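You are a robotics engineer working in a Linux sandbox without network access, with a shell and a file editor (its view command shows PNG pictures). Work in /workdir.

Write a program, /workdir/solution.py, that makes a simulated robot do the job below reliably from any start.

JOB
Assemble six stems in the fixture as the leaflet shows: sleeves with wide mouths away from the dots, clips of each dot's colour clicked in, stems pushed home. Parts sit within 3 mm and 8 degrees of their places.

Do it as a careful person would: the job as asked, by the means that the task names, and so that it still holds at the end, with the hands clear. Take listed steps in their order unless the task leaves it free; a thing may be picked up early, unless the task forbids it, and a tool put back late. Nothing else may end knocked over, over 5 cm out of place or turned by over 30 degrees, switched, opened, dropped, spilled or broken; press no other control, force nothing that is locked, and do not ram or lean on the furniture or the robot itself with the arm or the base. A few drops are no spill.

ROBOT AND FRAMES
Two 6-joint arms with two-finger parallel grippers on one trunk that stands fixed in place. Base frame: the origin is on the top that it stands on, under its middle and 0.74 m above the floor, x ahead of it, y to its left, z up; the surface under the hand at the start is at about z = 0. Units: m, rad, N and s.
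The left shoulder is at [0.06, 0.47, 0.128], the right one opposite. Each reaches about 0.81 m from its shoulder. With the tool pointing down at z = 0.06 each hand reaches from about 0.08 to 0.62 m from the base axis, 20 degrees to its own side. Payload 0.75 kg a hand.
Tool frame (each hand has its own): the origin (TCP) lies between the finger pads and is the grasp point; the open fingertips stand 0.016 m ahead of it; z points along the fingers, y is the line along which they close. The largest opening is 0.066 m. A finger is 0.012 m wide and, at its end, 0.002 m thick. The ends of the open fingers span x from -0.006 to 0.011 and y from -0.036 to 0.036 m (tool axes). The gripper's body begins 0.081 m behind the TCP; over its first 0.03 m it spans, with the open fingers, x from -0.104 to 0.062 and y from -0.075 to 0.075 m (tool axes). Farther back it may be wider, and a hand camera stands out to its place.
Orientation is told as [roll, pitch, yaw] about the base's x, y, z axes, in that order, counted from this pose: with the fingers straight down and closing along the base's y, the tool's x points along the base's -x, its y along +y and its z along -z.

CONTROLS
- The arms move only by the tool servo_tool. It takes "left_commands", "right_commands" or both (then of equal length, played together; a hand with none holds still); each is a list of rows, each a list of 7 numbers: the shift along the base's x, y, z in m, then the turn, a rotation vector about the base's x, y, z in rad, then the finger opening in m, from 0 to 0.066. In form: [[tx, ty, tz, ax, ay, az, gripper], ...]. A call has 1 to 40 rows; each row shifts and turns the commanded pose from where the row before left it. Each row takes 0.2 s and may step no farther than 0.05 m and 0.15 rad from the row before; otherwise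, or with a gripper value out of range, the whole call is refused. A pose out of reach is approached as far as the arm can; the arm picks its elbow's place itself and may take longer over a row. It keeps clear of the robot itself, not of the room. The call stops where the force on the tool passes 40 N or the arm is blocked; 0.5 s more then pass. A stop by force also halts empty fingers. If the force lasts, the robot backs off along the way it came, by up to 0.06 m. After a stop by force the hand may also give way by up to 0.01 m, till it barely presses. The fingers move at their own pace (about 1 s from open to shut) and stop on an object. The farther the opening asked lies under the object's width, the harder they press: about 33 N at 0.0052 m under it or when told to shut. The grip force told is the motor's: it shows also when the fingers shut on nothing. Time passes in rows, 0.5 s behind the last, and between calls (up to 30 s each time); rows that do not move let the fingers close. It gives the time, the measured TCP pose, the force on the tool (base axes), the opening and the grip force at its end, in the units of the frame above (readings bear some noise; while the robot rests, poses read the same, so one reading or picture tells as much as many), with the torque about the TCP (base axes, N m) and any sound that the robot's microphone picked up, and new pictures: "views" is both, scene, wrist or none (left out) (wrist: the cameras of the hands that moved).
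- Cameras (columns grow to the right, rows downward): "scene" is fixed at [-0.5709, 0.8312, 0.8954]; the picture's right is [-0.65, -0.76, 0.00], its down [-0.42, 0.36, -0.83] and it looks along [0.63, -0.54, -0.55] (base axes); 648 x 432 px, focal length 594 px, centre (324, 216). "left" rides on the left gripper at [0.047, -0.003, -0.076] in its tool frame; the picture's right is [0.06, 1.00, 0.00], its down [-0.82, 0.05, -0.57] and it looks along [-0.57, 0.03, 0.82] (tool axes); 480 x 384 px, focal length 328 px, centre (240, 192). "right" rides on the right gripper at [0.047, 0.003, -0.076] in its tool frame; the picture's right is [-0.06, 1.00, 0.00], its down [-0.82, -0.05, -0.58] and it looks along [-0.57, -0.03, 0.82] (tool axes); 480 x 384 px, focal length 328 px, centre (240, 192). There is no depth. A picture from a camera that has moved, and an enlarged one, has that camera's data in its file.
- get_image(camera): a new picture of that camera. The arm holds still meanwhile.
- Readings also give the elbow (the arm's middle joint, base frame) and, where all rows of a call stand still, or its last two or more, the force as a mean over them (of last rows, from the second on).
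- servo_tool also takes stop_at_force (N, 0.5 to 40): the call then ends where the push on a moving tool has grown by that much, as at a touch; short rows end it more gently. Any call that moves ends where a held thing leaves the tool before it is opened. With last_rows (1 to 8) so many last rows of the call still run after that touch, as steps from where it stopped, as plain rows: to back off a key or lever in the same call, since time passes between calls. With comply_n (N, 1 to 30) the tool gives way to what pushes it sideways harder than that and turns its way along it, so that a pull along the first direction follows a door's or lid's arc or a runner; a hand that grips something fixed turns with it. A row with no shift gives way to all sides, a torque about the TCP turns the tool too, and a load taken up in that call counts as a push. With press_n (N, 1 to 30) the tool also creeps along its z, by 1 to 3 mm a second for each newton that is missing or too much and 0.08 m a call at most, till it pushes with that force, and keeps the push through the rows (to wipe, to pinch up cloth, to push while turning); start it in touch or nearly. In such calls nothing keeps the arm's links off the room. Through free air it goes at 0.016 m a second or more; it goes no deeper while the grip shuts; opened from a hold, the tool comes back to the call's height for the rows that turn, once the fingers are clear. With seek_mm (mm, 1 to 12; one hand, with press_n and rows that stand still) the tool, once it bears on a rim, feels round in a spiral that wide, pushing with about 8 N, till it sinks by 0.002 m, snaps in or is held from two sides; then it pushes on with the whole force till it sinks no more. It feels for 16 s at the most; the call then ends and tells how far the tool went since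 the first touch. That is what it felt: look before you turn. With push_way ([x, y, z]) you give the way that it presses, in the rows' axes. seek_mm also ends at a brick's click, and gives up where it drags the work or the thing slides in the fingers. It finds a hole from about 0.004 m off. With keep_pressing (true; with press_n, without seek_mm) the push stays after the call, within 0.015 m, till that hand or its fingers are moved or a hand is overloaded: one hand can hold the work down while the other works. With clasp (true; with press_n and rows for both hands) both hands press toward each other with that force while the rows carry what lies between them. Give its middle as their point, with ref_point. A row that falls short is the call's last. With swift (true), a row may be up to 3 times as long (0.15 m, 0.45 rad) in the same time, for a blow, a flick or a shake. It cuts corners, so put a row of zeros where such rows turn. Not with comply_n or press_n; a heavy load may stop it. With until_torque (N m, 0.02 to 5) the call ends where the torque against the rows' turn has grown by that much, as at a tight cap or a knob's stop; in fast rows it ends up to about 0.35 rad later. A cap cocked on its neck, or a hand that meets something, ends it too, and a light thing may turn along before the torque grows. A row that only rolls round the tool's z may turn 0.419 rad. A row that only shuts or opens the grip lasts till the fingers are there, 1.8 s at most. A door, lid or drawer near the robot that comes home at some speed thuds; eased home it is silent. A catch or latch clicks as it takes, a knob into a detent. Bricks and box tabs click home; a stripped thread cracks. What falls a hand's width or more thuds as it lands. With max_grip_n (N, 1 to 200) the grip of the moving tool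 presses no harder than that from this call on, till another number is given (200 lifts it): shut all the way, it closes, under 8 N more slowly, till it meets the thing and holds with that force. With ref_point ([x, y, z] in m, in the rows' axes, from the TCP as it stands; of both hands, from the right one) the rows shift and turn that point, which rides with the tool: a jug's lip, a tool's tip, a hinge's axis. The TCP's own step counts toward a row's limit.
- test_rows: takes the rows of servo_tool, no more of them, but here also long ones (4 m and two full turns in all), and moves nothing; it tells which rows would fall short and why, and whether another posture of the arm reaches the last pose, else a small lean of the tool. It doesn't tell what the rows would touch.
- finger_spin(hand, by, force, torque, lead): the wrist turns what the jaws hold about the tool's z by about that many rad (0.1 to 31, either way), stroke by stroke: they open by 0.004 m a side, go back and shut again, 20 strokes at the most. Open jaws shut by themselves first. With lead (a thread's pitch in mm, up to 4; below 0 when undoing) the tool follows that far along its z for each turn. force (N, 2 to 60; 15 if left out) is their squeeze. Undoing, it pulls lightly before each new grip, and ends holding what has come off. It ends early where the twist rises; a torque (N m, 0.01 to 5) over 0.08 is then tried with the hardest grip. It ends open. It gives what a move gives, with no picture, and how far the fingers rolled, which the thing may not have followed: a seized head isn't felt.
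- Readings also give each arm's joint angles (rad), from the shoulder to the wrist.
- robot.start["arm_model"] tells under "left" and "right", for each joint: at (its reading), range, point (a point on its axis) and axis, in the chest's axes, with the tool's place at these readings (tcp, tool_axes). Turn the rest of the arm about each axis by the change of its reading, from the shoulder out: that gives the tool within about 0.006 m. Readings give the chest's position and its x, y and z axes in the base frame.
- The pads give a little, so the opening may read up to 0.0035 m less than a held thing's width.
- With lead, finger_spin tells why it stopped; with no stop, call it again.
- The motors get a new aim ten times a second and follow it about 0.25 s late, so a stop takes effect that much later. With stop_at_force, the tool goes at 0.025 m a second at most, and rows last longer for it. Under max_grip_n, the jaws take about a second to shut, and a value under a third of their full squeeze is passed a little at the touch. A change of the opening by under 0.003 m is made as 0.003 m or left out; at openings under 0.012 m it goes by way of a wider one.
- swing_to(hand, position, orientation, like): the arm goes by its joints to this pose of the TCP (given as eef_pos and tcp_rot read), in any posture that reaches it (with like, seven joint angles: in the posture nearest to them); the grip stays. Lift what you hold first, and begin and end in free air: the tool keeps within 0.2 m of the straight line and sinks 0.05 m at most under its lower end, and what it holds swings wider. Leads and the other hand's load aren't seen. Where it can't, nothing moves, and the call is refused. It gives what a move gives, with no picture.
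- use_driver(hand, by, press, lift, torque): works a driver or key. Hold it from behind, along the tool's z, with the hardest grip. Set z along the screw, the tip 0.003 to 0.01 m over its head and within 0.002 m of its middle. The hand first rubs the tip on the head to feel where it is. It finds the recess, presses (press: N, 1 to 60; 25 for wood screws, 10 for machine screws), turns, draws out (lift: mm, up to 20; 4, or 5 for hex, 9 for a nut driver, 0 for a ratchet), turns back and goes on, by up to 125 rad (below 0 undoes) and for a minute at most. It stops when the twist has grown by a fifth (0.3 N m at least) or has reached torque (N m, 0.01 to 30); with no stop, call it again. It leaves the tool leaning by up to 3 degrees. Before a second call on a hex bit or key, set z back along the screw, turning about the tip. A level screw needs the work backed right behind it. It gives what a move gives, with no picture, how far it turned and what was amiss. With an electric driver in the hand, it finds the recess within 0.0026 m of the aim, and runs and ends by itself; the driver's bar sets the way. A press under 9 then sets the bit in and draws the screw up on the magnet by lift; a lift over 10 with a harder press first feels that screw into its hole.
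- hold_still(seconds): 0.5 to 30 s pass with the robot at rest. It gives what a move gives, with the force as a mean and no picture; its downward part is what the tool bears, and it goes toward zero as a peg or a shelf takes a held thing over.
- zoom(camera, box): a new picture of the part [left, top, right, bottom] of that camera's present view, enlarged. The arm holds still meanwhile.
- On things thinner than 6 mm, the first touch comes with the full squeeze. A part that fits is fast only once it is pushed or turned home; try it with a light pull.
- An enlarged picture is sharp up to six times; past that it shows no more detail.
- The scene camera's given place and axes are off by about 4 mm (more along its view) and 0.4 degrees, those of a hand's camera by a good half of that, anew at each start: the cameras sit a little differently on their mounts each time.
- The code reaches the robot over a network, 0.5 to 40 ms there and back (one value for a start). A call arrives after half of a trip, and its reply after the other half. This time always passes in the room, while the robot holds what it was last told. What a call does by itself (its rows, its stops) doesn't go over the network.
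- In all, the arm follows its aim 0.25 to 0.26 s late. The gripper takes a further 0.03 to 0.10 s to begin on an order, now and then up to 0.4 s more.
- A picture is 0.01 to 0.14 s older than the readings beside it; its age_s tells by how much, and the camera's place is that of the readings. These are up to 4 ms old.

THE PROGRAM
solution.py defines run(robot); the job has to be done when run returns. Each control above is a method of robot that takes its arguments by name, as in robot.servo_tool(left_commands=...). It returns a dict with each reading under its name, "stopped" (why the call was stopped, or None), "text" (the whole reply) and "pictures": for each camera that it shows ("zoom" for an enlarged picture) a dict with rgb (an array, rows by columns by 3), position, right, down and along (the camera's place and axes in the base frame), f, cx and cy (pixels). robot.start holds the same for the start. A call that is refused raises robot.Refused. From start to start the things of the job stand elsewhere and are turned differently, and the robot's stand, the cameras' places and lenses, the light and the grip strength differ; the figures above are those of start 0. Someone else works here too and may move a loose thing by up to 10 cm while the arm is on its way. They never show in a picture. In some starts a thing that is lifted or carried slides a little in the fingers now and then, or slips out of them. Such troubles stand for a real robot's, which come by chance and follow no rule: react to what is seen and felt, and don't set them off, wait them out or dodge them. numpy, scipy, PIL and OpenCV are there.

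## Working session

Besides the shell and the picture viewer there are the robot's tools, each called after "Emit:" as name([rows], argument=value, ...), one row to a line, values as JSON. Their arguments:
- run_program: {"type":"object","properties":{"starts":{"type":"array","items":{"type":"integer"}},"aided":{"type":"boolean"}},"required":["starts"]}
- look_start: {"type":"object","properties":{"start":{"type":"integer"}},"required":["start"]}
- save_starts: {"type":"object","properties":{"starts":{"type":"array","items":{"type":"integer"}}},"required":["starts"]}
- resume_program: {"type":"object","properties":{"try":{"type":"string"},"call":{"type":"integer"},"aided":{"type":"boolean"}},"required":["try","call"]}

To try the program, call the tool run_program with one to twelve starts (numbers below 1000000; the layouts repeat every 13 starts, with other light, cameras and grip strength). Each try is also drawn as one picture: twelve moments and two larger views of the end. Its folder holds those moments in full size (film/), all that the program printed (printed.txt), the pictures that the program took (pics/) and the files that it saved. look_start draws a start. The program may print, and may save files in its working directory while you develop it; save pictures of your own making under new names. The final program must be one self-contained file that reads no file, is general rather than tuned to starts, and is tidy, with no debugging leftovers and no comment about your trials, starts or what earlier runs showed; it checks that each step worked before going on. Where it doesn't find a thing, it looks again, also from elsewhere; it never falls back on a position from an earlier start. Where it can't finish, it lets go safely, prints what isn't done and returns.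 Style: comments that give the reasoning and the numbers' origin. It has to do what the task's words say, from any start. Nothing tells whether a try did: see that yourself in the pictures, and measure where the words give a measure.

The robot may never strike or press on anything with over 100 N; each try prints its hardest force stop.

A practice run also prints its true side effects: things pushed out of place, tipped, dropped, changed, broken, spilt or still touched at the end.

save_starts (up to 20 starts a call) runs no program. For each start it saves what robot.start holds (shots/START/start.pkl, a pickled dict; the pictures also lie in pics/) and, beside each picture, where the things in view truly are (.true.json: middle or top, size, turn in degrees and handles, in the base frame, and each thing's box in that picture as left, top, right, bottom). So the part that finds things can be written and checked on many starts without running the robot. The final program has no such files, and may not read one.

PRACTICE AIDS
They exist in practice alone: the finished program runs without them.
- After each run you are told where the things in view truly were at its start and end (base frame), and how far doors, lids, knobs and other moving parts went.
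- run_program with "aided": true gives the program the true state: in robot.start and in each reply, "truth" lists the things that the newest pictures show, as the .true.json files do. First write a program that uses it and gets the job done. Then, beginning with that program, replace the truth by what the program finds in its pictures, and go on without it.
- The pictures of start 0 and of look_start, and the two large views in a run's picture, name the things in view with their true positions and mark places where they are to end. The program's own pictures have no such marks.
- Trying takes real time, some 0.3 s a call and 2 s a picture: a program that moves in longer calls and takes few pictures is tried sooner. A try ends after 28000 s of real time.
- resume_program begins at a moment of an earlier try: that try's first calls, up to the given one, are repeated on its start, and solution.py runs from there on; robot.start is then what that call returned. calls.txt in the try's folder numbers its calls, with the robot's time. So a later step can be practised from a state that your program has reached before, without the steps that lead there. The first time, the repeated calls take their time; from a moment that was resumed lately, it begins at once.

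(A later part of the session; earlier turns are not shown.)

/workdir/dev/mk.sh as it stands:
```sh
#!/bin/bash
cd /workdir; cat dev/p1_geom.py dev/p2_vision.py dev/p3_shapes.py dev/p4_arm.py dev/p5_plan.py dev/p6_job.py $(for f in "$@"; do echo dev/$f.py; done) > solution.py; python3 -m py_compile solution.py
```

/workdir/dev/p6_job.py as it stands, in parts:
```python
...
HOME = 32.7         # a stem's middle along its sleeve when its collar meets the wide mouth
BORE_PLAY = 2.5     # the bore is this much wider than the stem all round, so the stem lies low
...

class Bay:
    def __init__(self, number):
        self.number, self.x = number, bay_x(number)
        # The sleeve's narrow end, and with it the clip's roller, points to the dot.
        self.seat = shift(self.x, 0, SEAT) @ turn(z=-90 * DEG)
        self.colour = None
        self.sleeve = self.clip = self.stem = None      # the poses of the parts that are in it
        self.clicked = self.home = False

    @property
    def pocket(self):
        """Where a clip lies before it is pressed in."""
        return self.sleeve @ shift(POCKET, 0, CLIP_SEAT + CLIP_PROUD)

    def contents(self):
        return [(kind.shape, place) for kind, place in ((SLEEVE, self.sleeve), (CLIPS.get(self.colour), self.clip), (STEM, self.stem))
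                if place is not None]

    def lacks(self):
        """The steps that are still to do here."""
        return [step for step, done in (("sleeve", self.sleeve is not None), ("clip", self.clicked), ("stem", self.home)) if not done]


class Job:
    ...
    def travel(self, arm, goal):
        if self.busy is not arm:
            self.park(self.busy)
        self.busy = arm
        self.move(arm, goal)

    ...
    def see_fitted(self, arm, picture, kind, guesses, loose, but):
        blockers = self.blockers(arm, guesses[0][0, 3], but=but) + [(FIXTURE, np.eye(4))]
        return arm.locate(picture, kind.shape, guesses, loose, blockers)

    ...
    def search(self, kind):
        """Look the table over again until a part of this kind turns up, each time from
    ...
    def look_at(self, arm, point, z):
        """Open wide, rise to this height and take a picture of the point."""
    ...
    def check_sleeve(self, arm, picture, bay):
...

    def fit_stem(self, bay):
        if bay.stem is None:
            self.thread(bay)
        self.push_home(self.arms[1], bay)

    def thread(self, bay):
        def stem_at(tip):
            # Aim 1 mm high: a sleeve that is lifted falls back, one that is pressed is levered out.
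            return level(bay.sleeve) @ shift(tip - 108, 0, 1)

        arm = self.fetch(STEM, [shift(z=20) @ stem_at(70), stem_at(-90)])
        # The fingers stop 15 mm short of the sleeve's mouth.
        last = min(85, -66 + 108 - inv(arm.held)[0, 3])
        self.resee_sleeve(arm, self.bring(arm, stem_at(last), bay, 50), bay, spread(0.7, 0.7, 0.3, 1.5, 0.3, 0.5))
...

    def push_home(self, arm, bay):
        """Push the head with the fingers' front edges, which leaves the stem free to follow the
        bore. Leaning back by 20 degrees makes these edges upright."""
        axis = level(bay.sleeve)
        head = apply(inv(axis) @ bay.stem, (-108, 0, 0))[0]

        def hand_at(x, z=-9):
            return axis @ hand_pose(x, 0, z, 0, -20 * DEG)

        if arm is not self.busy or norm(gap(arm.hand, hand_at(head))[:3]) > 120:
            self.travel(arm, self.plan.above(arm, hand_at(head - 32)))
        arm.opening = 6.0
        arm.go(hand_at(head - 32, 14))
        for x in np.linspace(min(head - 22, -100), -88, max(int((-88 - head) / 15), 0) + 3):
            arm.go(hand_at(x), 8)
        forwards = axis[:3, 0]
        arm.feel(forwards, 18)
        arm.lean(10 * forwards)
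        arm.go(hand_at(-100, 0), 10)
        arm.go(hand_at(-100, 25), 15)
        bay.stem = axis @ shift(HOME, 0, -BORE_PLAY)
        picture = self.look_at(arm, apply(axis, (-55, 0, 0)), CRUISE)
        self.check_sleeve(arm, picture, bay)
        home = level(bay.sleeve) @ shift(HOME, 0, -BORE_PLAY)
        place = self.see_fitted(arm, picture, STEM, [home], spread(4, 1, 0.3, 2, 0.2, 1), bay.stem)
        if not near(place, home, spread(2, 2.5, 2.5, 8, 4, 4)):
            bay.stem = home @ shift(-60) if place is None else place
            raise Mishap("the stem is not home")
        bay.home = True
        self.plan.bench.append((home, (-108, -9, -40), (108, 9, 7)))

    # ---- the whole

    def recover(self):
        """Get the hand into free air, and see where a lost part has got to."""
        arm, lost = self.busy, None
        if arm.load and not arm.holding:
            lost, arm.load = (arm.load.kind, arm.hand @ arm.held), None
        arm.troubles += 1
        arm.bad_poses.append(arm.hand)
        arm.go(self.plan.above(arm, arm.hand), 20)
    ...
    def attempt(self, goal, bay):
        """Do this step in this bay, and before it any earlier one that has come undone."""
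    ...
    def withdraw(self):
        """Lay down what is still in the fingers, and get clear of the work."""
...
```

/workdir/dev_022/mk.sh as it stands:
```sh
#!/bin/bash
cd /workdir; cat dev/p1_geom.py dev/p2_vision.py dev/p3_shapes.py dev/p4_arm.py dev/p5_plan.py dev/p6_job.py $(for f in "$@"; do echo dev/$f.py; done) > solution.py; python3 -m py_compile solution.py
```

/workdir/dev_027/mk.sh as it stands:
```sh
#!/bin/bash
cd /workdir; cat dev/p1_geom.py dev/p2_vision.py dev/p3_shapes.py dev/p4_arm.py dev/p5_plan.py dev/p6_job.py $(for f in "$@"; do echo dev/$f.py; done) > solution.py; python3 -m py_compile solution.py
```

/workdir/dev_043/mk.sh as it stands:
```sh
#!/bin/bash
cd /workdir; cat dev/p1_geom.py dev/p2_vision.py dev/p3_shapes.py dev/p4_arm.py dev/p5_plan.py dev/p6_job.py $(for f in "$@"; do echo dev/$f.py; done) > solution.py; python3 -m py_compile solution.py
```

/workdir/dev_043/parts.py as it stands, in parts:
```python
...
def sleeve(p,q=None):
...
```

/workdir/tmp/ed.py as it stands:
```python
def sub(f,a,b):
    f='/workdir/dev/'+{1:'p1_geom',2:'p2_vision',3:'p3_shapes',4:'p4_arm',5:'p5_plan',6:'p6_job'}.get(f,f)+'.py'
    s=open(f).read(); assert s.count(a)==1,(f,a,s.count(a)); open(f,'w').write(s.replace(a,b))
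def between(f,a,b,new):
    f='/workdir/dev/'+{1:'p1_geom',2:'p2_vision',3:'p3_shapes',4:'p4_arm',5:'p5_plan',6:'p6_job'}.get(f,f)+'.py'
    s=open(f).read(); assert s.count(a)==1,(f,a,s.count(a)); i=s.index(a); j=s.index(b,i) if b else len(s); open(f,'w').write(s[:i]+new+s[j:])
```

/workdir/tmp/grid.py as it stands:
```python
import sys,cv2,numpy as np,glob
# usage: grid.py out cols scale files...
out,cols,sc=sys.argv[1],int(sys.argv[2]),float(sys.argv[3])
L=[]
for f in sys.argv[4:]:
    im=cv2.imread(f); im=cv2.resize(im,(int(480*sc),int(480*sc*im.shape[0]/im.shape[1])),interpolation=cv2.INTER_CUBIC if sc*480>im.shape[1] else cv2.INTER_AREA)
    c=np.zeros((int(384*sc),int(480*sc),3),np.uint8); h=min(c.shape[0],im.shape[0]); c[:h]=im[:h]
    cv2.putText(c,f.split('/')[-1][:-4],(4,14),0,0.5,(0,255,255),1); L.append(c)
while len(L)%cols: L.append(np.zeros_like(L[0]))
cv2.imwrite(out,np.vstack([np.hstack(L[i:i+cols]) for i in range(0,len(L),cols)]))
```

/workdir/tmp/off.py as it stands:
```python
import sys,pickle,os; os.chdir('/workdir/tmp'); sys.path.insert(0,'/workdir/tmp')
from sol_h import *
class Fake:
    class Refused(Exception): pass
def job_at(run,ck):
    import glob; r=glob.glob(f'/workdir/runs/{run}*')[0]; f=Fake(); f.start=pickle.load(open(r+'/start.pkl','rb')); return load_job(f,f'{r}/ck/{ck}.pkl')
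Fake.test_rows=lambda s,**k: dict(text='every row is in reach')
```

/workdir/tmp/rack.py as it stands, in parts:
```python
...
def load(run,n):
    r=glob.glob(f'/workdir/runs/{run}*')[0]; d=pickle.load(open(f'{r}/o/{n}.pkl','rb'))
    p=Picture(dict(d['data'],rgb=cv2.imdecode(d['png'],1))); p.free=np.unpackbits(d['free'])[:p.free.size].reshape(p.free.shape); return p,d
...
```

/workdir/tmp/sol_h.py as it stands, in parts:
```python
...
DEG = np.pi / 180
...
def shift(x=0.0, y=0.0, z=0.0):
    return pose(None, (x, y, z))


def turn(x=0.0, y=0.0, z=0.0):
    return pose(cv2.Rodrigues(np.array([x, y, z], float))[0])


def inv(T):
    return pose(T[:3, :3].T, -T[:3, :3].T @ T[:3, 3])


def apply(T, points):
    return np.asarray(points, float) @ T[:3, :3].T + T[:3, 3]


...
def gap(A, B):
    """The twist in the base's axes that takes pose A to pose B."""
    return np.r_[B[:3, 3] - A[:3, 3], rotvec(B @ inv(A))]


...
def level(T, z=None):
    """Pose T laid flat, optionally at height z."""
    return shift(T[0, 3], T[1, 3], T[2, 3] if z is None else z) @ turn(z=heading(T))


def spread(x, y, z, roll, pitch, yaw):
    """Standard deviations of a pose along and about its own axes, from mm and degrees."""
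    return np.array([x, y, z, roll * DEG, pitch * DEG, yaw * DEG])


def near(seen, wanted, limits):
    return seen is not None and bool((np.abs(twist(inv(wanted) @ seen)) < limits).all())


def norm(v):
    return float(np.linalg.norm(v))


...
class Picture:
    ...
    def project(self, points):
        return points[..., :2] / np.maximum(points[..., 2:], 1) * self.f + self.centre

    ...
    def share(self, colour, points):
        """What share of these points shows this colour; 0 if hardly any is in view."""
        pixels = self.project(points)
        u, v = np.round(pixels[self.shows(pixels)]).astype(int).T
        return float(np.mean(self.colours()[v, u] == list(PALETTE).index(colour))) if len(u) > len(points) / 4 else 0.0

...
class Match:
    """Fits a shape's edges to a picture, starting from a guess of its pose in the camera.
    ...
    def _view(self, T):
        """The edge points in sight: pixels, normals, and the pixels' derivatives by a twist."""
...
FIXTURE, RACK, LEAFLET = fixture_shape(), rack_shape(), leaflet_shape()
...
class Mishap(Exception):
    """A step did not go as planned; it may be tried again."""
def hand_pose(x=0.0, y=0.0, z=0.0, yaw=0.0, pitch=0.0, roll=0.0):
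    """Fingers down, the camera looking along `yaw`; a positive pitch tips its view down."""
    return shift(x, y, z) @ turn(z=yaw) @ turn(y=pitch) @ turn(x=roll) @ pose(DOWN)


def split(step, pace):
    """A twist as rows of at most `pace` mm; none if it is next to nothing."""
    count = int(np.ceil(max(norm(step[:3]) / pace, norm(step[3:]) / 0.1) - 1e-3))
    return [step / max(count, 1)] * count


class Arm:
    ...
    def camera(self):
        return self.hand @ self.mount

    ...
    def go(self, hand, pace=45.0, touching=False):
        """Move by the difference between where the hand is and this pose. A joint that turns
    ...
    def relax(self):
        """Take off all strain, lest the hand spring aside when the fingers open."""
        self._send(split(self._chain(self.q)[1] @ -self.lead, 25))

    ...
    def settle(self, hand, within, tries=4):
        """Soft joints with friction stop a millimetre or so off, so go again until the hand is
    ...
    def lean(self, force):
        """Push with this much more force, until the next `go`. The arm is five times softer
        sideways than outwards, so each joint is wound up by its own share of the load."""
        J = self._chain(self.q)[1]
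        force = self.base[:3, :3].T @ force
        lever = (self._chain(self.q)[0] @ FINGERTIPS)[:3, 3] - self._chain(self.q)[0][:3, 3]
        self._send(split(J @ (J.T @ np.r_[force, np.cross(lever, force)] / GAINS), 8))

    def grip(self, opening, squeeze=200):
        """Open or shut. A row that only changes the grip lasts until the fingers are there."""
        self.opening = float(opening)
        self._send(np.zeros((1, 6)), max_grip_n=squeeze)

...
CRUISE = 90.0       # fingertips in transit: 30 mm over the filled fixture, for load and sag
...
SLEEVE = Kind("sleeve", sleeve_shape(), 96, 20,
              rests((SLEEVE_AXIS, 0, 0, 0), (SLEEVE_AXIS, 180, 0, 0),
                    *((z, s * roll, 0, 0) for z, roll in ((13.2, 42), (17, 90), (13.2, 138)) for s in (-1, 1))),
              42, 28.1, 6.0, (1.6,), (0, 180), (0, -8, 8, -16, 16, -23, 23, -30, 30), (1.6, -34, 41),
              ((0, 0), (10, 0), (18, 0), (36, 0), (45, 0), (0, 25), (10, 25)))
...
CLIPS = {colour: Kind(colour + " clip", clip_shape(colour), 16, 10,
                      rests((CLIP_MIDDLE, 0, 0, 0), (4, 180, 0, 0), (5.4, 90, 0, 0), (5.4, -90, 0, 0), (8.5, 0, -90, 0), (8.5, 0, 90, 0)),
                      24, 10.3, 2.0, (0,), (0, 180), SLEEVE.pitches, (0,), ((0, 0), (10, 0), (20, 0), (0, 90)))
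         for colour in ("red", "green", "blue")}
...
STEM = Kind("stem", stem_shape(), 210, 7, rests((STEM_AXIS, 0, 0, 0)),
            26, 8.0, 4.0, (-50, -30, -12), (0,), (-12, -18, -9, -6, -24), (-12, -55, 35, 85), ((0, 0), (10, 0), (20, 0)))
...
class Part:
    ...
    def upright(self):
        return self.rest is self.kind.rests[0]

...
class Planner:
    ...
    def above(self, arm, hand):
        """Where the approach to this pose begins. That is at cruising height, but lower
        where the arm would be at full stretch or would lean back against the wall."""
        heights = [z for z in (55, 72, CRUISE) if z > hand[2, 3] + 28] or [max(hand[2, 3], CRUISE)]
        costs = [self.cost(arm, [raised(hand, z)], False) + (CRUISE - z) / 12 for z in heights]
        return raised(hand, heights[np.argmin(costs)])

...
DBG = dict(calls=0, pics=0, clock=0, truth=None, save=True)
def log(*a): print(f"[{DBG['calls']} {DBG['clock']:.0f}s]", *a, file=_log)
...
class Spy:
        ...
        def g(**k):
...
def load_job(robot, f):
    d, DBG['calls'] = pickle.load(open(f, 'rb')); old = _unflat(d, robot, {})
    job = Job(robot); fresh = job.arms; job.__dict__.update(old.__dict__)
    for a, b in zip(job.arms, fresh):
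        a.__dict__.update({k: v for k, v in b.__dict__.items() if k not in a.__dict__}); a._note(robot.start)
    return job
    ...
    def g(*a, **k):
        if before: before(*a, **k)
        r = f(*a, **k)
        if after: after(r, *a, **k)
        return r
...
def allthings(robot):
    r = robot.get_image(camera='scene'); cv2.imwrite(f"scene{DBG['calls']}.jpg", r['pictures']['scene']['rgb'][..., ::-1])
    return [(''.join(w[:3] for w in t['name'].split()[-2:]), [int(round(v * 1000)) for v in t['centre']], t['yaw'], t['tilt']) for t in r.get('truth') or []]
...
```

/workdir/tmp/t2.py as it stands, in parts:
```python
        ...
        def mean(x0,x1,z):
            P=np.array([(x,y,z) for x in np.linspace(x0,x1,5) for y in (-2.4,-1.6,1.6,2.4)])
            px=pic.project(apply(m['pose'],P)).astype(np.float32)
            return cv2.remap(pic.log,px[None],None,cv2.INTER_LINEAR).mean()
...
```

```bash
cd /workdir && cat > tmp/fin.py <<'E'
import sys,glob
for r in sorted(glob.glob(f'/workdir/runs/{sys.argv[1]}*')):
    for l in open(r+'/log.txt'):
        if 'FINAL' in l:
            L=eval(l[l.index('FINAL')+6:]); L=sorted([t for t in L if t[1][2]>28 and t[1][2]<60],key=lambda t:t[1][0])
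            print(r[-3:], *[k+':'+','.join(str(t[3]) for t in L if t[0].endswith(k)) for k in ('sle','cli','ste')])
E
python3 tmp/fin.py 049; python3 tmp/fin.py 045;  python3 tmp/fin.py 043; sed -n 95,135p dev/p3_shapes.py
```

```text
138 sle:0,0,0,0,0,0 cli:0,0,0,0 ste:0,0,0,0,0,0
140 sle:0,0,0,0,0,0 cli:0,0,0,0 ste:0,0,0,0,0,0
142 sle:0,0,0,0,0,0 cli:0,0,0,0 ste:0,0,0,0,0,0
143 sle: cli: ste:
144 sle:0,0,0,0,0,0 cli:0,0,0,0 ste:0,0,0,0,0,0
145 sle:0,0,0,0,0,0 cli:0,0,0,0 ste:0,45,0,0,0,0
146 sle:0,0,0 cli:0,0 ste:0,0,0,0,0,0
147 sle:0,0,0,0,0,0 cli:0,0,0,0 ste:0,0,0,0,0,0
148 sle:0,0,0,0,0,0 cli:0,0,0,0 ste:0,0,0,0,0,0
149 sle:0,0,0,0,0,0 cli:0,0,0,0 ste:0,0,0,0,0,0
150 sle:0,0,0,0,0,0 cli:0,0,0,0 ste:0,0,0,0,0,0
126 sle:0,0,0,0,0,0 cli:0,0 ste:0,0,0,0,0,0
127 sle:0,0,0,0,0,0 cli:0,0,0,0 ste:0,0,0,0,0,0
128 sle:0,0,0,0,0,0 cli:0,0,0,0 ste:0,0,0,0,0,0
129 sle:0,0,0,0,0,0 cli:0,0,0,0 ste:0,0,0,0,0,0
130 sle:0,0,0,0,0,0 cli:0,0,0,0 ste:0,0,0,0,0,0
131 sle:0,0,0,0,0,0 cli:0,0,0,0 ste:0,0,0,0,0,0
132 sle:0,0,0,0,0,0 cli:0,0,0,0 ste:0,0,0,0,0,0
133 sle:0,0,0,0,0,0 cli:0,0,0,0 ste:0
134 sle:0,0,0,0,0 cli: ste:0
135 sle:0,0,0,0,0,0 cli:0,0,0,0 ste:0,0,0,0,0,0
136 sle:0,0,0,0,0,0 cli:0,0,0 ste:0,0,0,0,0,0
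137 sle:0,0,0,0,0,0 cli:0,0 ste:0,0,0,0,0,0
113 sle:0,0,0,0,0,0 cli:0,0,0,0 ste:0,0,0,0,0,0
114 sle:0,0,0,0,0,0 cli:0,0,0,0 ste:0,0,0,0,0,0
115 sle:0,0,0,0,0,0 cli:0,0,0,0 ste:0,0,0,0,0,0
116 sle:0,0,0,0,0,0 cli:0,0,0,0 ste:0,0,0,0,0,0
117 sle:0,0,0,0,0,0 cli:0,0,0,0 ste:0,0,0,0,0,0
118 sle:0,0,0,0,0,0 cli:0,0,0,0 ste:0,0,0,0,0,0
119 sle:0,0,0,0,0,0 cli:0,0,0,0 ste:0,0,0,0,0,0
120 sle:0,0,0,0,0,0 cli:0,0,0 ste:0,0,0,0,0,0
121 sle:0,0,0,0,0,0 cli:0,0,0,0 ste:0,0,0,0,0,0
122 sle:0,0,0,0,0,0 cli:0,0,0,0 ste:0,0,0,0,0,0
123 sle:0,0,0,0,0,0 cli:0,0,0,0 ste:0,0,0,0,0,0
125 sle:0,0,0 cli:0,0 ste:0
                                    (-92.9, -108, 2.9, 7.25, 4.8, [5, 2, 5]),           # the prongs
                                    (-92.9, -108, -2.9, -7.25, 4.8, [5, 2, 5])):
        shape.box((a, y0, -z), (b, y1, z))
        for s in (-1, 1):
            shape.chain([(a, y0, s * z), (b, y0, s * z), (b, y1, s * z), (a, y1, s * z)], counts)
        for y in (y0, y1):
            shape.line((b, y, -z), (b, y, z), 3)
    return shape


def clip_shape(colour):
    """Two rails with a back wall and a floor; the roller sits between them at +x."""
    shape = Shape(colour)
    x, y, z, inner, back, roller = 8.5, 5.4, 3.5, 3.7, -5.4, 1.6
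    shape.box((-x, -y, -z), (back, y, z))
    shape.box((-x, -y, -z), (roller, y, -1.5))
    shape.box((roller, -y, -1), (7, y, 1))
    shape.line((back, -inner, z), (back, inner, z), 5)
    shape.line((7, -inner, 0), (7, inner, 0), 4)
    for level_z in (1, -z):
        shape.line((roller, -inner, level_z), (roller, inner, level_z), 5)
    for s in (-1, 1):
        shape.box((-x, s * inner, -z), (x, s * y, z))
        shape.line((-x, -y, s * z), (-x, y, s * z), 7)
        shape.chain([(-x, s * y, z), (-x, s * y, -z), (x, s * y, -z), (x, s * y, z)], [4, 10, 4, 10])
        shape.chain([(roller, s * inner, -z), (x, s * inner, -z), (x, s * inner, z), (back, s * inner, z)], [4, 4, 8])
        shape.face((0, s, 0), ((-7, -3.5, 0, 3.5, 7), [s * y], (-2, 0, 2), 0))
    rails, between = ((-7, -2.5, 2.5, 7), (-4.5, 4.5)), (-2, 0, 2)
    shape.face((0, 0, 1), (*rails, [z], 0), ([-7.2], between, [z], 0), ((-3.5, -2, -0.5), between, [2], -0.55),
               ((3.3, 4.8), (-1.8, 1.8), [2.3], -0.05))
    shape.face((0, 0, -1), (*rails, [-z], 0), ((-7, -4.5, -2, 0), between, [-z], 0), ((3.8, 5.3), (-1.8, 1.8), [-2], -0.2))
    shape.face((-1, 0, 0), ([-x], (-3.5, 0, 3.5), between, 0))
    shape.face((1, 0, 0), ([x], (-4.5, 4.5), between, 0), ([7], (-1.8, 1.8), (-1, 1), -0.1))
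    return shape


def rack_shape():
    shape = Shape()
    for x, y, z in ((115, 25, BOARD - 0.5), (110, 4, RAIL - 0.5)):
        shape.box((-x, -y, -20), (x, y, z))
        shape.chain([(-x, -y, z), (x, -y, z), (x, y, z), (-x, y, z)], [30, y // 2 + 1] * 2)
```

```bash
cd /workdir && grep -E "^\[(70[3-9]|7[1-4][0-9]) " runs/049_start145/log.txt | grep -E "located \([^0]|STEP|TRUE|CHOSE|match stem" | cut -c1-170; ls runs/049_start145/o | grep -E "^(6[5-9]|7[0-4])[0-9].jpg" | tr '\n' ' '; sed -n 80,95p dev/p3_shapes.py; cat tmp/ov.sh
```

```text
[704 1073s]  CHOSE ('sleeve', '(-70.4,-0.7,43.6|11.7,-0.1,-90.0)', 'right', 1.9, '(0.1,0.0,-5.3|0.0,-8.0,180.0)', 'square')
[707 1081s]   located (-70.3,-1.2,43.7|11.1,-0.6,-90.2) score 0.71 hand (-79.9,-9.9,83.2|-11.2,-7.1,91.9)
[709 1100s]   located (-70.4,-1.3,43.6|11.4,-0.5,-90.0) score 0.70 hand (-74.5,-2.8,69.3|-11.5,-7.7,91.6)
[734 1132s]   located (-71.9,-0.0,43.1|-1.6,-0.8,-89.9) score 0.69 hand (-66.0,-22.5,92.7|1.0,-1.7,89.7)
[734 1132s]   TRUE [('sleeve', [243, 2, 43], -90.0, 0), ('stem', [242, -30, 40], -90.0, 45), ('clip', [243, -1, 55], -89.0, 0)]
651.jpg 653.jpg 665.jpg 669.jpg 702.jpg 707.jpg 709.jpg 720.jpg 734.jpg         shape.line((near, s * 6.4, floor), (far, s * 6.4, floor), 6)
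    return shape


def stem_shape():
    """x runs from the forked head to the tip; the fork's slot is upright."""
    shape = Shape("orange", 90)
    profile = [(108, 2.7), (106, 4.5), (-68.8, 4.5), (-72.3, 7.0), (-75.9, 5.8), (-85.0, 5.8)]
    for a, b, count in zip(profile, profile[1:], (2, 45, 2, 2, 4)):
        shape.tube(*a, *b, count)
    # The long sides say nothing about where the stem ends, so the few edges across it count more.
    shape.ring(108, 2.7, 30)
    shape.ring(106, 4.5, 50)
    shape.ring(-72.3, 7.0, 16, 90)
    for a, b, y0, y1, z, counts in ((-85.0, -92.9, -8.2, 8.2, 5.0, [2, 6, 2, 6]),       # the collar
                                    (-92.9, -108, 2.9, 7.25, 4.8, [5, 2, 5]),           # the prongs
#!/bin/bash
# usage: ov.sh run_dir_glob cols scale n1 n2 ...
r=$(ls -d /workdir/runs/$1* | head -1); c=$2; s=$3; shift 3
python3 /workdir/tmp/grid.py /workdir/tmp/a.png $c $s $(for n in "$@"; do if [ -f $r/o/$n.jpg ]; then echo $r/o/$n.jpg; elif [ -f $r/$n.jpg ]; then echo $r/$n.jpg; else echo $r/$n.png; fi; done)
```

```bash
cd /workdir && tmp/ov.sh 049_start145 2 0.75 669 702 734 932; ls start0/pics; grep -n "tilt\|leaflet" -i start0/pics/000_scene.json | head
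```

```text
000_left.json
000_left.png
000_right.json
000_right.png
000_scene.json
000_scene.png
```

View /workdir/tmp/a.png

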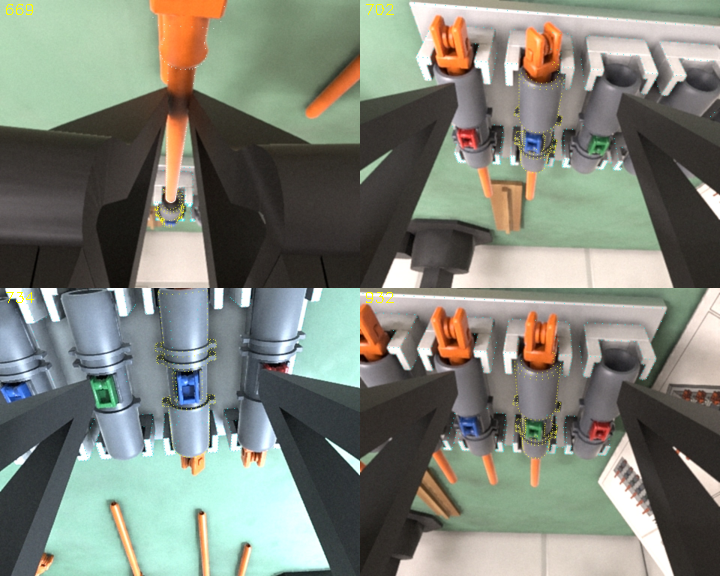

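```bash
cd /workdir && cat > tmp/push.py <<'E'
import sys,glob,re,numpy as np
rows={}
for r in sorted(sum((glob.glob(f'/workdir/runs/{a}*') for a in sys.argv[1:]),[])):
    L=open(r+'/log.txt').read().split('\n')
    for i,l in enumerate(L):
        if 'lean [' in l and '-10.' in l:
            P=lambda s:[float(x) for x in re.split('[,|]',re.search(r'\(([-\d.,|]+)\)',s).group(1))]
            felt=P([x for x in L[:i] if ' felt ' in x][-1]); lean=P(l)
            gos=[x for x in L[i-25:i] if ' go (' in x]; g=P(gos[-2]); off=[float(x) for x in re.search(r'off \[(.*)\]',gos[-2]).group(1).split()]
            after=[x for x in L[i:i+40] if 'located (' in x and 'located (0.0,0.0' not in x and 'located (-0.0' not in x and 'located (0.0,-0.0' not in x]
            if not after: continue
            s=P(after[0]); b=int(round(g[0]/48+2.5))
            st=P(after[1]) if len(after)>1 else [0,0]
            rows.setdefault(b,[]).append([g[0]-(b-2.5)*48,off[0],felt[0]-g[0],lean[0]-g[0],felt[1]-s[1],lean[1]-s[1],lean[2]-g[2],s[3]])
np.set_printoptions(suppress=True,precision=1,linewidth=200)
print('aim-bay, off before, felt dx, lean dx, felt y, lean y, lean dz, roll')
for b in sorted(rows):
    a=np.array(rows[b]); print(b,len(a),a.mean(0),a.std(0),'min',a.min(0)[4:6],'max',a.max(0)[4:6])
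E
python3 tmp/push.py 043 045 049
```

```text
aim-bay, off before, felt dx, lean dx, felt y, lean y, lean dz, roll
0 35 [-0.1  0.2  1.   1.5 80.5 80.1 -2.6  0.7] [0.9 0.7 0.7 1.  0.4 0.4 0.8 0.5] min [79.8 79. ] max [81.3 80.9]
1 45 [ -0.1   0.3 -11.7   1.4 122.2  99.7  -3.7   1.1] [  1.    0.8  21.6   0.9 118.   98.2   2.7   1.7] min [79.2  0.6] max [455.9 366.1]
2 39 [  0.1   0.4 -15.5   1.9 125.7 109.3  -3.    0.8] [ 0.6  0.7 37.1  1.4 96.7 62.3  1.7  0.9] min [79.7 78.7] max [336.6 246.7]
3 45 [  0.1   0.3 -36.3   2.3 104.2  82.9  -3.9   1.4] [ 0.7  0.7 64.2  1.7 88.4 78.8  3.   2.1] min [79.4  0.7] max [435.1 354.1]
4 39 [  0.2   0.3 -27.1   2.9  80.8  68.3  -3.2   1.3] [ 0.8  0.7 69.8  1.3  0.5 28.1  2.6  1.3] min [79.7  0.4] max [81.7 81.1]
5 33 [-0.   0.3  3.2  3.8 81.  80.5 -2.7  1.1] [0.8 0.5 0.8 1.1 0.6 0.6 1.  1.4] min [79.8 79.4] max [82.4 81.6]
```

```bash
cd /workdir && cat > tmp/roll.py <<'E'
from off import *
from rack import load
import glob
DBG['save']=False
for r in sorted(sum((glob.glob(f'/workdir/runs/{a}*') for a in sys.argv[1:]),[])):
    for f in sorted(glob.glob(r+'/o/*.pkl'),key=lambda x:int(os.path.basename(x)[:-4])):
        n=int(os.path.basename(f)[:-4]); d=pickle.load(open(f,'rb'))
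        names=[m['name'] for m in d['ms']]
        if names[:4]==['fix','sleeve','sleeve','sleeve'] and names[4:]==['stem']:
            p,d=load(os.path.basename(r),n); m=d['ms'][-1]
            bl=[(dict(fix=FIXTURE,sleeve=SLEEVE.shape,stem=STEM.shape,clip=CLIPS['red'].shape)[k],T) for k,T in m['blockers']]
            ms=[Match(p,STEM.shape,m['guess']@turn(x=a*DEG),m['cov'],bl) for a in (0,45,-45,90)]
            print(r[-3:],n,[(round(float(x.score),2),int(x.merit)) for x in ms], round(max(x.merit for x in ms[1:])/ms[0].merit,2),flush=True)
E
python3 tmp/roll.py 049_start145 049_start148 049_start142 045_start136
```

```text
136 264 [(0.72, 68), (0.63, 50), (0.63, 51), (0.72, 63)] 0.93
136 612 [(0.68, 66), (0.65, 54), (0.61, 48), (0.71, 63)] 0.95
136 665 [(0.71, 71), (0.61, 48), (0.64, 54), (0.63, 55)] 0.77
136 717 [(0.68, 64), (0.59, 44), (0.62, 48), (0.65, 58)] 0.89
136 794 [(0.68, 65), (0.59, 45), (0.59, 44), (0.66, 55)] 0.84
136 879 [(0.7, 69), (0.6, 44), (0.62, 47), (0.66, 59)] 0.86
142 177 [(0.62, 55), (0.56, 40), (0.58, 43), (0.55, 42)] 0.79
142 595 [(0.65, 58), (0.58, 43), (0.58, 42), (0.6, 44)] 0.76
142 648 [(0.66, 61), (0.57, 43), (0.6, 45), (0.57, 44)] 0.74
142 700 [(0.62, 54), (0.57, 43), (0.56, 40), (0.61, 48)] 0.89
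142 753 [(0.63, 58), (0.58, 43), (0.58, 41), (0.59, 47)] 0.82
142 828 [(0.69, 65), (0.58, 45), (0.62, 46), (0.68, 61)] 0.95
145 181 [(0.67, 57), (0.6, 45), (0.58, 43), (0.63, 52)] 0.9
145 751 [(0.56, 42), (0.61, 47), (0.61, 48), (0.62, 50)] 1.17
145 803 [(0.62, 55), (0.58, 44), (0.59, 45), (0.57, 45)] 0.82
145 856 [(0.64, 56), (0.6, 43), (0.6, 48), (0.67, 55)] 0.98
145 974 [(0.64, 57), (0.58, 43), (0.6, 47), (0.62, 50)] 0.87
145 1050 [(0.65, 59), (0.57, 39), (0.58, 44), (0.57, 45)] 0.77
148 186 [(0.71, 67), (0.56, 40), (0.59, 44), (0.62, 48)] 0.71
148 549 [(0.64, 58), (0.6, 46), (0.59, 45), (0.6, 49)] 0.85
148 600 [(0.59, 49), (0.57, 42), (0.63, 48), (0.56, 43)] 0.99
148 652 [(0.65, 57), (0.6, 45), (0.6, 46), (0.61, 50)] 0.88
148 705 [(0.63, 57), (0.57, 43), (0.61, 46), (0.57, 42)] 0.81
148 781 [(0.69, 64), (0.58, 44), (0.61, 46), (0.58, 42)] 0.73
```

```bash
cd /workdir && cat > tmp/roll2.py <<'E'
from off import *
from rack import load
DBG['save']=False
T=[]
for run,n in (('049_start145',751),('049_start145',856),('049_start148',600),('045_start136',612)):
    p,d=load(run,n); m=d['ms'][-1]; c=p.project(apply(m['pose'],(-95,0,0))).round().astype(int)
    im=np.pad(p.rgb,((50,50),(50,50),(0,0)))[c[1]:c[1]+100,c[0]:c[0]+100]; im=cv2.resize(im,None,fx=4,fy=4,interpolation=cv2.INTER_CUBIC); o=im.copy()
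    px=Match(p,STEM.shape,m['pose'],m['cov']*1e-4)._view(m['pose'])[0]
    for u in ((px-c+50+.5)*4).round().astype(int):
        if 0<=u[0]<400 and 0<=u[1]<400: o[u[1]-1:u[1]+2,u[0]-1:u[0]+2]=(0,255,255)
    T.append(np.vstack([im,o])[...,::-1])
cv2.imwrite('/workdir/tmp/a.png',np.hstack(T))
E
python3 tmp/roll2.py; sed -n 1,75p dev/p5_plan.py; sed -n 281,330p dev/p6_job.py
```

```text
# ----------------------------------------------------------------------------- planning

CRUISE = 90.0       # fingertips in transit: 30 mm over the filled fixture, for load and sag
OWN_SIDE = 590.0    # the table's half width; a wall or other furniture stands beyond
FAR_SIDE = 320.0    # the other arm waits beyond this

# The outside of the hand is a cross: the fingers' rail, a bracket ahead and the camera behind.
BODY = np.array([(x, y, z) for x in (-30, 25) for y in (-75, -38, 0, 38, 75) for z in (-90, -115)]
                + [(x, y, z) for x, z in ((-108, -105), (-108, -150), (-70, -105), (58, -97)) for y in (-24, 24)]
                + [(x, y, z) for x in (-30, 30) for y in (-35, 35) for z in (-180, -235)], float)


class Kind(namedtuple("Kind", "name shape length width rests opening gripped depth spots ends pitches spare_spots slants")):
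    """The size is that of a part's patch of colour, `rests` are the poses in which it can lie on
    a floor (upright first), `gripped` is what the fingers read on it. They take it at one of the
    `spots` along it, their lowest corner `depth` under its axis, at one of the `pitches`. Just
    to move it, any of the `spare_spots` and `slants` (roll and skew, either way) will do."""

    def fits(self, width):
        return abs(width - self.gripped) < 2


# The hand's pose is in the part's `frame`. Only a square grasp serves for fitting.
Grasp = namedtuple("Grasp", "cost hand opening square")
NO_GRASP = Grasp(np.inf, None, None, False)


def rests(*poses):
    return [shift(z=height) @ turn(z=yaw * DEG) @ turn(roll * DEG, pitch * DEG) for height, roll, pitch, yaw in poses]


# A sleeve is taken between its lugs. It can also lie on a lug, or on its pocket.
SLEEVE = Kind("sleeve", sleeve_shape(), 96, 20,
              rests((SLEEVE_AXIS, 0, 0, 0), (SLEEVE_AXIS, 180, 0, 0),
                    *((z, s * roll, 0, 0) for z, roll in ((13.2, 42), (17, 90), (13.2, 138)) for s in (-1, 1))),
              42, 28.1, 6.0, (1.6,), (0, 180), (0, -8, 8, -16, 16, -23, 23, -30, 30), (1.6, -34, 41),
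              ((0, 0), (10, 0), (18, 0), (36, 0), (45, 0), (0, 25), (10, 25)))
# A clip is taken as low as the pocket's rails allow. It can lie on any of its sides.
CLIPS = {colour: Kind(colour + " clip", clip_shape(colour), 16, 10,
                      rests((CLIP_MIDDLE, 0, 0, 0), (4, 180, 0, 0), (5.4, 90, 0, 0), (5.4, -90, 0, 0), (8.5, 0, -90, 0), (8.5, 0, 90, 0)),
                      24, 10.3, 2.0, (0,), (0, 180), SLEEVE.pitches, (0,), ((0, 0), (10, 0), (20, 0), (0, 90)))
         for colour in ("red", "green", "blue")}
# A stem is taken behind its middle, leaning back, so that the camera sees the tip ahead.
STEM = Kind("stem", stem_shape(), 210, 7, rests((STEM_AXIS, 0, 0, 0)),
            26, 8.0, 4.0, (-50, -30, -12), (0,), (-12, -18, -9, -6, -24), (-12, -55, 35, 85), ((0, 0), (10, 0), (20, 0)))

# The normals of the flats that the pads line up with: every 45 degrees round a part, and its ends.
FLATS = np.array([(0, np.cos(a), np.sin(a)) for a in np.arange(8) * 45 * DEG] + [(1, 0, 0), (-1, 0, 0)])


class Part:
    """A part rests on a level floor at this height, or, if that is None, is perched anyhow."""

    def __init__(self, kind, place, floor=None, score=1.0):
        self.kind, self.floor, self.score = kind, floor, score
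        self.handled = False
        self.put(place)

    def put(self, place):
        self.rest = max(self.kind.rests, key=lambda rest: round(rest[2, :3] @ place[2, :3], 6))
        self.ground = level(place @ inv(self.rest), self.floor)
        self.pose = place if self.floor is None else self.ground @ self.rest
        # Grasps are planned in a level frame at its middle, but follow a long perched part's slant.
        self.frame = pose(self.ground[:3, :3], self.pose[:3, 3])
        if self.floor is None and not self.small and place[2, 2] > np.cos(35 * DEG):
            self.rest, self.frame = self.kind.rests[0], place

    @property
    def upright(self):
        return self.rest is self.kind.rests[0]

    @property
    def small(self):
        for _, part, grasp, arm in sorted(options, key=lambda option: -option[0]):
            if arm is None:
                grasp, arm = plan.grasp(part, dict.fromkeys(self.arms, makeshifts(kind)))
            if arm:
                return part, grasp, arm
            plan.loose.remove(part)
        return None

    def pick(self, part, grasp, arm):
        """One try at taking a part. It is looked at twice on the way down, as it may have been moved."""
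        planned, rest, arm.opening = part.frame, part.rest, 66.0
        self.travel(arm, self.plan.above(arm, planned @ grasp.hand))
        # How far it may be off in height, roll and pitch. A clip's size tells little of its height.
        tilts = (0.3, 0.5, 0.3) if part.floor is not None else (0.3, 8, 8) if part.small else (2, 8, 4)
        for first in (True, False):
            picture = arm.picture(part.pose[:3, 3] if part.small else None)
            if first:
                # Among the fixture's many edges a wrong way round fits more easily by chance.
                habit = 2 if part.floor is None else 1.05
                place = arm.believe(self.identify(arm, picture, part, spread(7, 7, *tilts, 4 + 4 * part.small), habit))
            else:
                place = arm.believe(arm.sight(picture, part.kind.shape, part.frame, spread(2, 2, *tilts, 2), (), inv(part.frame) @ part.pose))
            if place is None:
                self.plan.loose.remove(part)
                arm.bad_poses.append(arm.hand)
                return self.find_lost(arm, part.kind, part.pose)
            part.put(place)
            if (part.rest is not rest or not near(part.frame, planned, spread(15, 15, 15, 8, 8, 8))
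                    or self.plan.cost(arm, [part.frame @ grasp.hand]) == np.inf):
                return None         # to be planned anew
            if first:
                arm.go(part.frame @ grasp.hand @ shift(z=-30))
        self.close_on(part, grasp, arm)

    def close_on(self, part, grasp, arm):
        kind, hand = part.kind, part.frame @ grasp.hand
        part.score = 0          # it may get shoved now, so any later sighting of it is better
        arm.opening = grasp.opening
        for back in (16, 9):
            if not arm.resting:
                arm.go(hand @ shift(z=-back), 8)
        # A thin rod's picture tells little about its height, so the table is felt for instead.
        feeling = kind is STEM and part.floor == 0
        if not arm.settle(hand @ shift(z=-9), (3, 6) if feeling else (1.5, 3)):
            raise Mishap(f"something is in the way to the {kind.name}")
        if feeling:
            arm.feel(hand[:3, 2], 20)
            part.pose = shift(z=apply(arm.hand, fingers(grasp.opening))[:, 2].min() - 0.3) @ part.pose
        else:
            arm.go(hand, 8)
```

View /workdir/tmp/a.png

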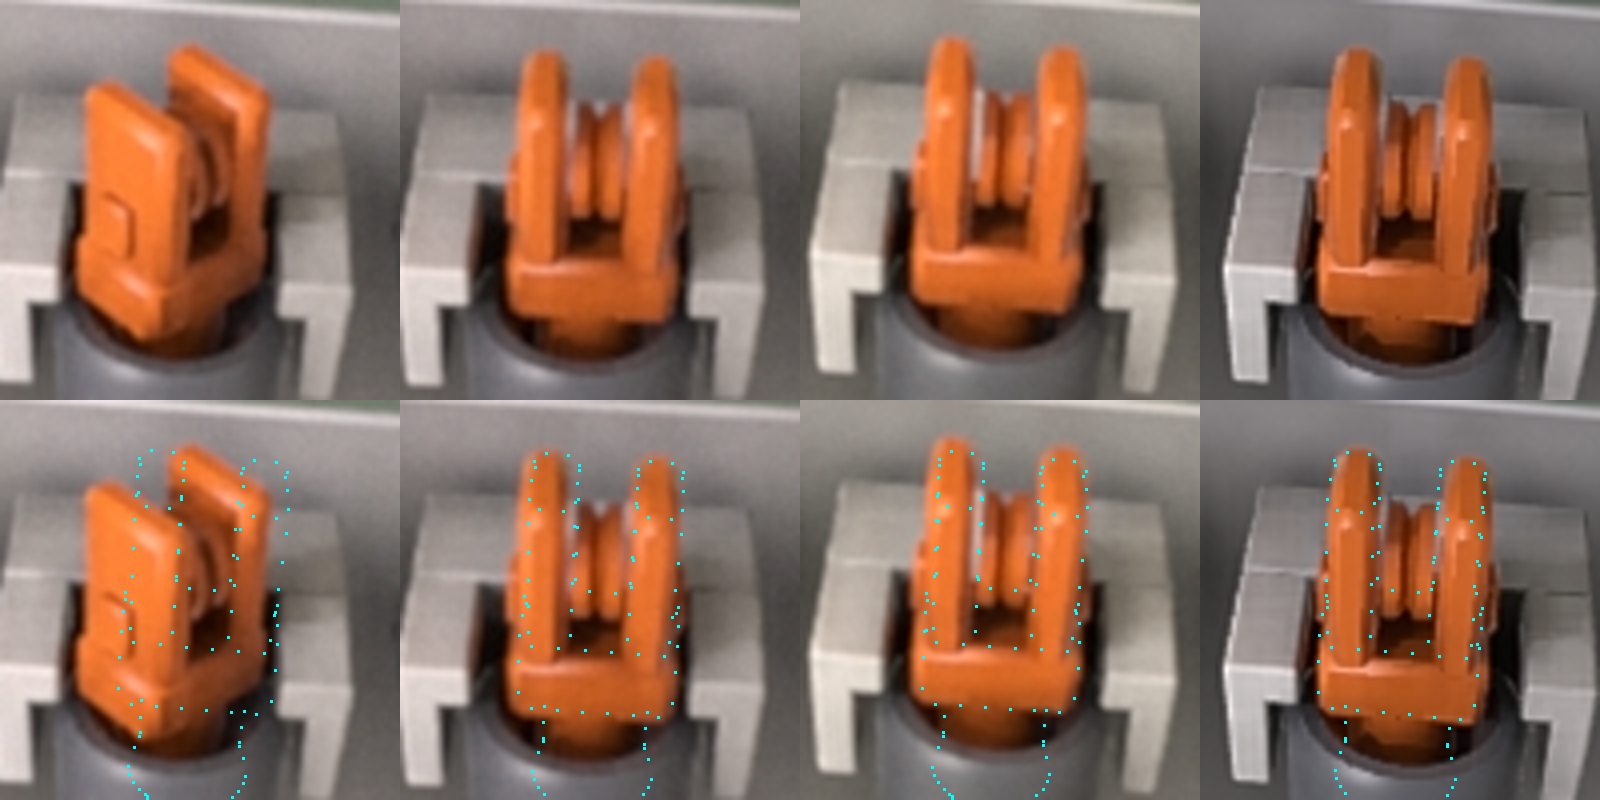

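```bash
cd /workdir && cat > tmp/roll.py <<'E'
from off import *
from rack import load
import glob
DBG['save']=False
out=[]
for r in sorted(sum((glob.glob(f'/workdir/runs/{a}*') for a in sys.argv[1:]),[])):
    L=open(r+'/log.txt').read()
    import re
    for n in sorted(set(int(x) for x in re.findall(r'match stem pic(\d+)',L))&set(int(x) for x in re.findall(r'\[(\d+) \d+s\]   TRUE',L))):
        p,d=load(os.path.basename(r),n); m=d['ms'][-1]; T=m['pose']
        tips=[p.share('orange',apply(T,[(-106.8,s*y,z) for y in (4.3,5.1,5.9) for z in (-3,-1.5,0)])) for s in (-1,1)]
        slot=p.share('orange',apply(T,[(-108,y,z) for y in (-1,0,1) for z in (-4.5,-3.5)]))
        out.append((r[-3:],n,*np.round([*tips,slot],2)))
print(len(out)); 
for o in out:
    if min(o[2:4])<1 or o[4]>0: print(*o)
E
python3 tmp/roll.py 049 045 043
```

```text
194
113 701 0.78 1.0 0.0
114 184 1.0 0.89 0.0
116 752 0.78 1.0 0.0
117 182 0.44 0.67 0.0
117 606 0.89 1.0 0.0
119 175 0.89 1.0 0.0
119 692 0.89 1.0 0.0
121 611 0.78 1.0 0.0
121 715 0.89 1.0 0.0
122 603 0.89 1.0 0.0
122 654 0.89 1.0 0.0
123 611 0.89 1.0 0.0
123 716 0.89 1.0 0.0
126 576 0.89 1.0 0.0
126 967 0.89 0.78 0.0
128 800 1.0 0.89 0.0
130 654 0.89 1.0 0.0
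130 707 0.89 1.0 0.0
130 759 0.89 1.0 0.0
131 551 0.89 1.0 0.0
132 173 1.0 0.89 0.0
132 598 1.0 0.89 0.0
132 700 0.89 1.0 0.0
132 776 0.78 1.0 0.0
133 177 0.89 1.0 0.0
135 650 0.89 1.0 0.0
135 702 0.89 1.0 0.0
135 778 0.89 1.0 0.0
136 717 0.89 1.0 0.0
137 798 0.89 1.0 0.0
137 851 0.89 1.0 0.0
140 173 0.89 1.0 0.0
140 595 0.89 1.0 0.0
140 648 0.89 1.0 0.0
140 703 0.89 1.0 0.0
144 659 0.89 1.0 0.0
145 751 0.0 0.33 0.5
147 728 0.89 1.0 0.0
149 598 0.78 1.0 0.0
149 781 0.89 1.0 0.0
149 867 0.89 1.0 0.0
150 753 1.0 0.89 0.0
```

```bash
cd /workdir && python3 - <<'E'
import sys; sys.path.insert(0,'/workdir/tmp')
from ed import *
between(6,'    def fit_stem(self, bay):','    def thread(self, bay):','''    def fit_stem(self, bay):
        if bay.stem is None:
            self.thread(bay)
        arm = self.arms[1]
        if not fork_upright(self.push_home(arm, bay), inv(arm.camera) @ bay.stem):
            self.turn_fork(arm, bay)
            self.push_home(arm, bay)
        bay.home = True
        self.plan.bench.append((bay.stem, (-108, -9, -40), (108, 9, 7)))

''')
between(6,'    def push_home(self, arm, bay):','    # ---- the whole','''    def push_home(self, arm, bay):
        """Push the head with the fingers' front edges, which leaves the stem free to follow the
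        bore. Leaning back by 20 degrees makes these edges upright. Gives a picture of the result."""
        axis = level(bay.sleeve)
        head = apply(inv(axis) @ bay.stem, (-108, 0, 0))[0]

        def hand_at(x, z=-9):
            return axis @ hand_pose(x, 0, z, 0, -20 * DEG)

        if arm is not self.busy or norm(gap(arm.hand, hand_at(head))[:3]) > 120:
            self.travel(arm, self.plan.above(arm, hand_at(head - 32)))
        arm.opening = 6.0
        arm.go(hand_at(head - 32, 14))
        for x in np.linspace(min(head - 22, -100), -88, max(int((-88 - head) / 15), 0) + 3):
            arm.go(hand_at(x), 8)
        # The edges are 5 mm ahead of the hand's origin. Stop 1 mm short and lean for the rest:
        # an arm that is just ordered further gives way sideways and rolls the sleeve.
        arm.go(hand_at(HOME - 108 - 6), 8, touching=True)
        arm.lean(11 * axis[:3, 0])
        arm.go(hand_at(-100, 0), 10)
        arm.go(hand_at(-100, 25), 15)
        bay.stem = axis @ shift(HOME, 0, -BORE_PLAY)
        picture = self.look_at(arm, apply(axis, (-55, 0, 0)), CRUISE)
        self.check_sleeve(arm, picture, bay)
        home = level(bay.sleeve) @ shift(HOME, 0, -BORE_PLAY)
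        place = self.see_fitted(arm, picture, STEM, [home], spread(4, 1, 0.3, 2, 0.2, 1), bay.stem)
        bay.stem = home @ shift(-60) if place is None else place
        if not near(place, home, spread(2, 2.5, 2.5, 8, 4, 4)):
            raise Mishap("the stem is not home")
        return picture

    def turn_fork(self, arm, bay):
        """The eight-sided shaft may have rolled on to another flat. Jaws that come within 33 degrees
        of the fork's sides pull it square and read its width, not its height; so try from both sides."""
        def hand_at(roll, z):
            return level(bay.stem) @ turn(x=roll * DEG) @ hand_pose(-102, 0, z, 0, -20 * DEG)

        for roll in (30, -30):
            arm.opening = 30.0
            arm.go(hand_at(roll, 35))
            arm.go(hand_at(roll, 10), 8)
            arm.settle(hand_at(roll, -4), (1.2, 2))
            arm.grip(0, 8)
            square = arm.width > 11.5
            if square:
                arm.go(hand_at(0, -4), 8, touching=True)
            arm.relax()
            arm.grip(30)
            arm.go(arm.hand @ shift(z=-35), 15)
            if square:
                return
        raise Mishap("the stem's fork is not upright")

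''')
sub(6,'''

class Bay:
''','''

def fork_upright(picture, stem):
    """Whether both prongs' ends show, and the slot between them, for this pose in the camera."""
    ends = [picture.share("orange", apply(stem, [(-106.8, side * y, z) for y in (4.3, 5.1, 5.9) for z in (-3, -1.5, 0)]))
            for side in (-1, 1)]
    slot = picture.share("orange", apply(stem, [(-108, y, z) for y in (-1, 0, 1) for z in (-4.5, -3.5)]))
    return min(ends) - slot > 0.25


class Bay:
''')
E
grep CHECKPOINT runs/049_start145/log.txt | grep stem; cat dev/x18.py
cat > dev/x19.py <<'E'

def main(robot):
    job = load_job(robot, '/workdir/runs/049_start145/ck/stem2.pkl')
    job.plan.bench.pop(); job.bays[1].home = False
    job.attempt('stem', job.bays[1])
    log('TRUTH', [t for t in allthings(robot) if t[1][2] > 28])
    # roll it on purpose, by either amount, and let the program mend it
    arm = job.arms[1]
    for b, a0, a1 in ((1, 25, -30), (0, -25, 30), (0, 25, -30)):
        bay = job.bays[b]
        H = lambda roll, z: level(bay.stem) @ turn(x=roll * DEG) @ hand_pose(-102, 0, z, 0, -20 * DEG)
        for rep in range(2 if (b, a0) == (0, 25) else 1):
            arm.opening = 30.0
            arm.go(H(0, 45)); s = a0 * (rep or 0) * 0
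            arm.go(H(s if not rep else -20, 35)); arm.go(H(s if not rep else -20, 10), 8); arm.settle(H(s if not rep else -20, -4), (1.2, 2)); arm.grip(0, 8)
            if rep: arm.grip(30); arm.go(H(-20, 35), 15); arm.go(H(20, 35)); arm.go(H(20, 10), 8); arm.settle(H(20, -4), (1.2, 2)); arm.grip(0, 8)
            arm.go(H(a1 * 1.15, -4), 8, touching=True); arm.relax(); arm.grip(30); arm.go(arm.hand @ shift(z=-35), 15)
            log('TRUTH rolled', [t for t in allthings(robot) if t[1][2] > 28 and t[3]])
        bay.home = False
        job.attempt('stem', bay)
        log('TRUTH mended', [t for t in allthings(robot) if t[1][2] > 28 and t[3]])
    job.withdraw()
E
dev/mk.sh hooks x19
```

```text
[125 258s] CHECKPOINT stem0 125
[648 1002s] CHECKPOINT stem1 648
[751 1157s] CHECKPOINT stem2 751
[803 1226s] CHECKPOINT stem3 803
[856 1290s] CHECKPOINT stem4 856
[974 1456s] CHECKPOINT stem5 974
def main(robot):
    r = robot.r
    for step, n, still in ((41, 6, 0), (-41, 6, 0), (41, 6, 1), (-41, 6, 1), (41, 6, 2), (-41, 6, 2), (41, 1, 0), (-15, 2, 0), (8, 2, 0), (-25, 1, 0)):
        a = r.servo_tool(right_commands=[[step / 6000, step / 1000, 0, 0, 0, 0, 0]] * n + [[0] * 7] * still, views='none')
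        p0, t0, out = np.array(a['right_eef_pos']) * 1000, a['clock'], []
        for k in range(4):
            time.sleep(0.1)
            b = r.test_rows(right_commands=[[0] * 7]) if False else r.zoom(camera='right', box=[200, 150, 280, 214])
            if k == 0 and n == 6 and not still and step > 0: print([x for x in b if 'right' in x or 'clock' in x])
            out.append((round(b.get('clock', 0) - t0, 2), (np.array(b['right_eef_pos']) * 1000 - p0).round(1).tolist()) if 'right_eef_pos' in b else (np.array(b['pictures']['zoom']['position']) * 1000).round(1).tolist())
        print(step, n, still, out)
```

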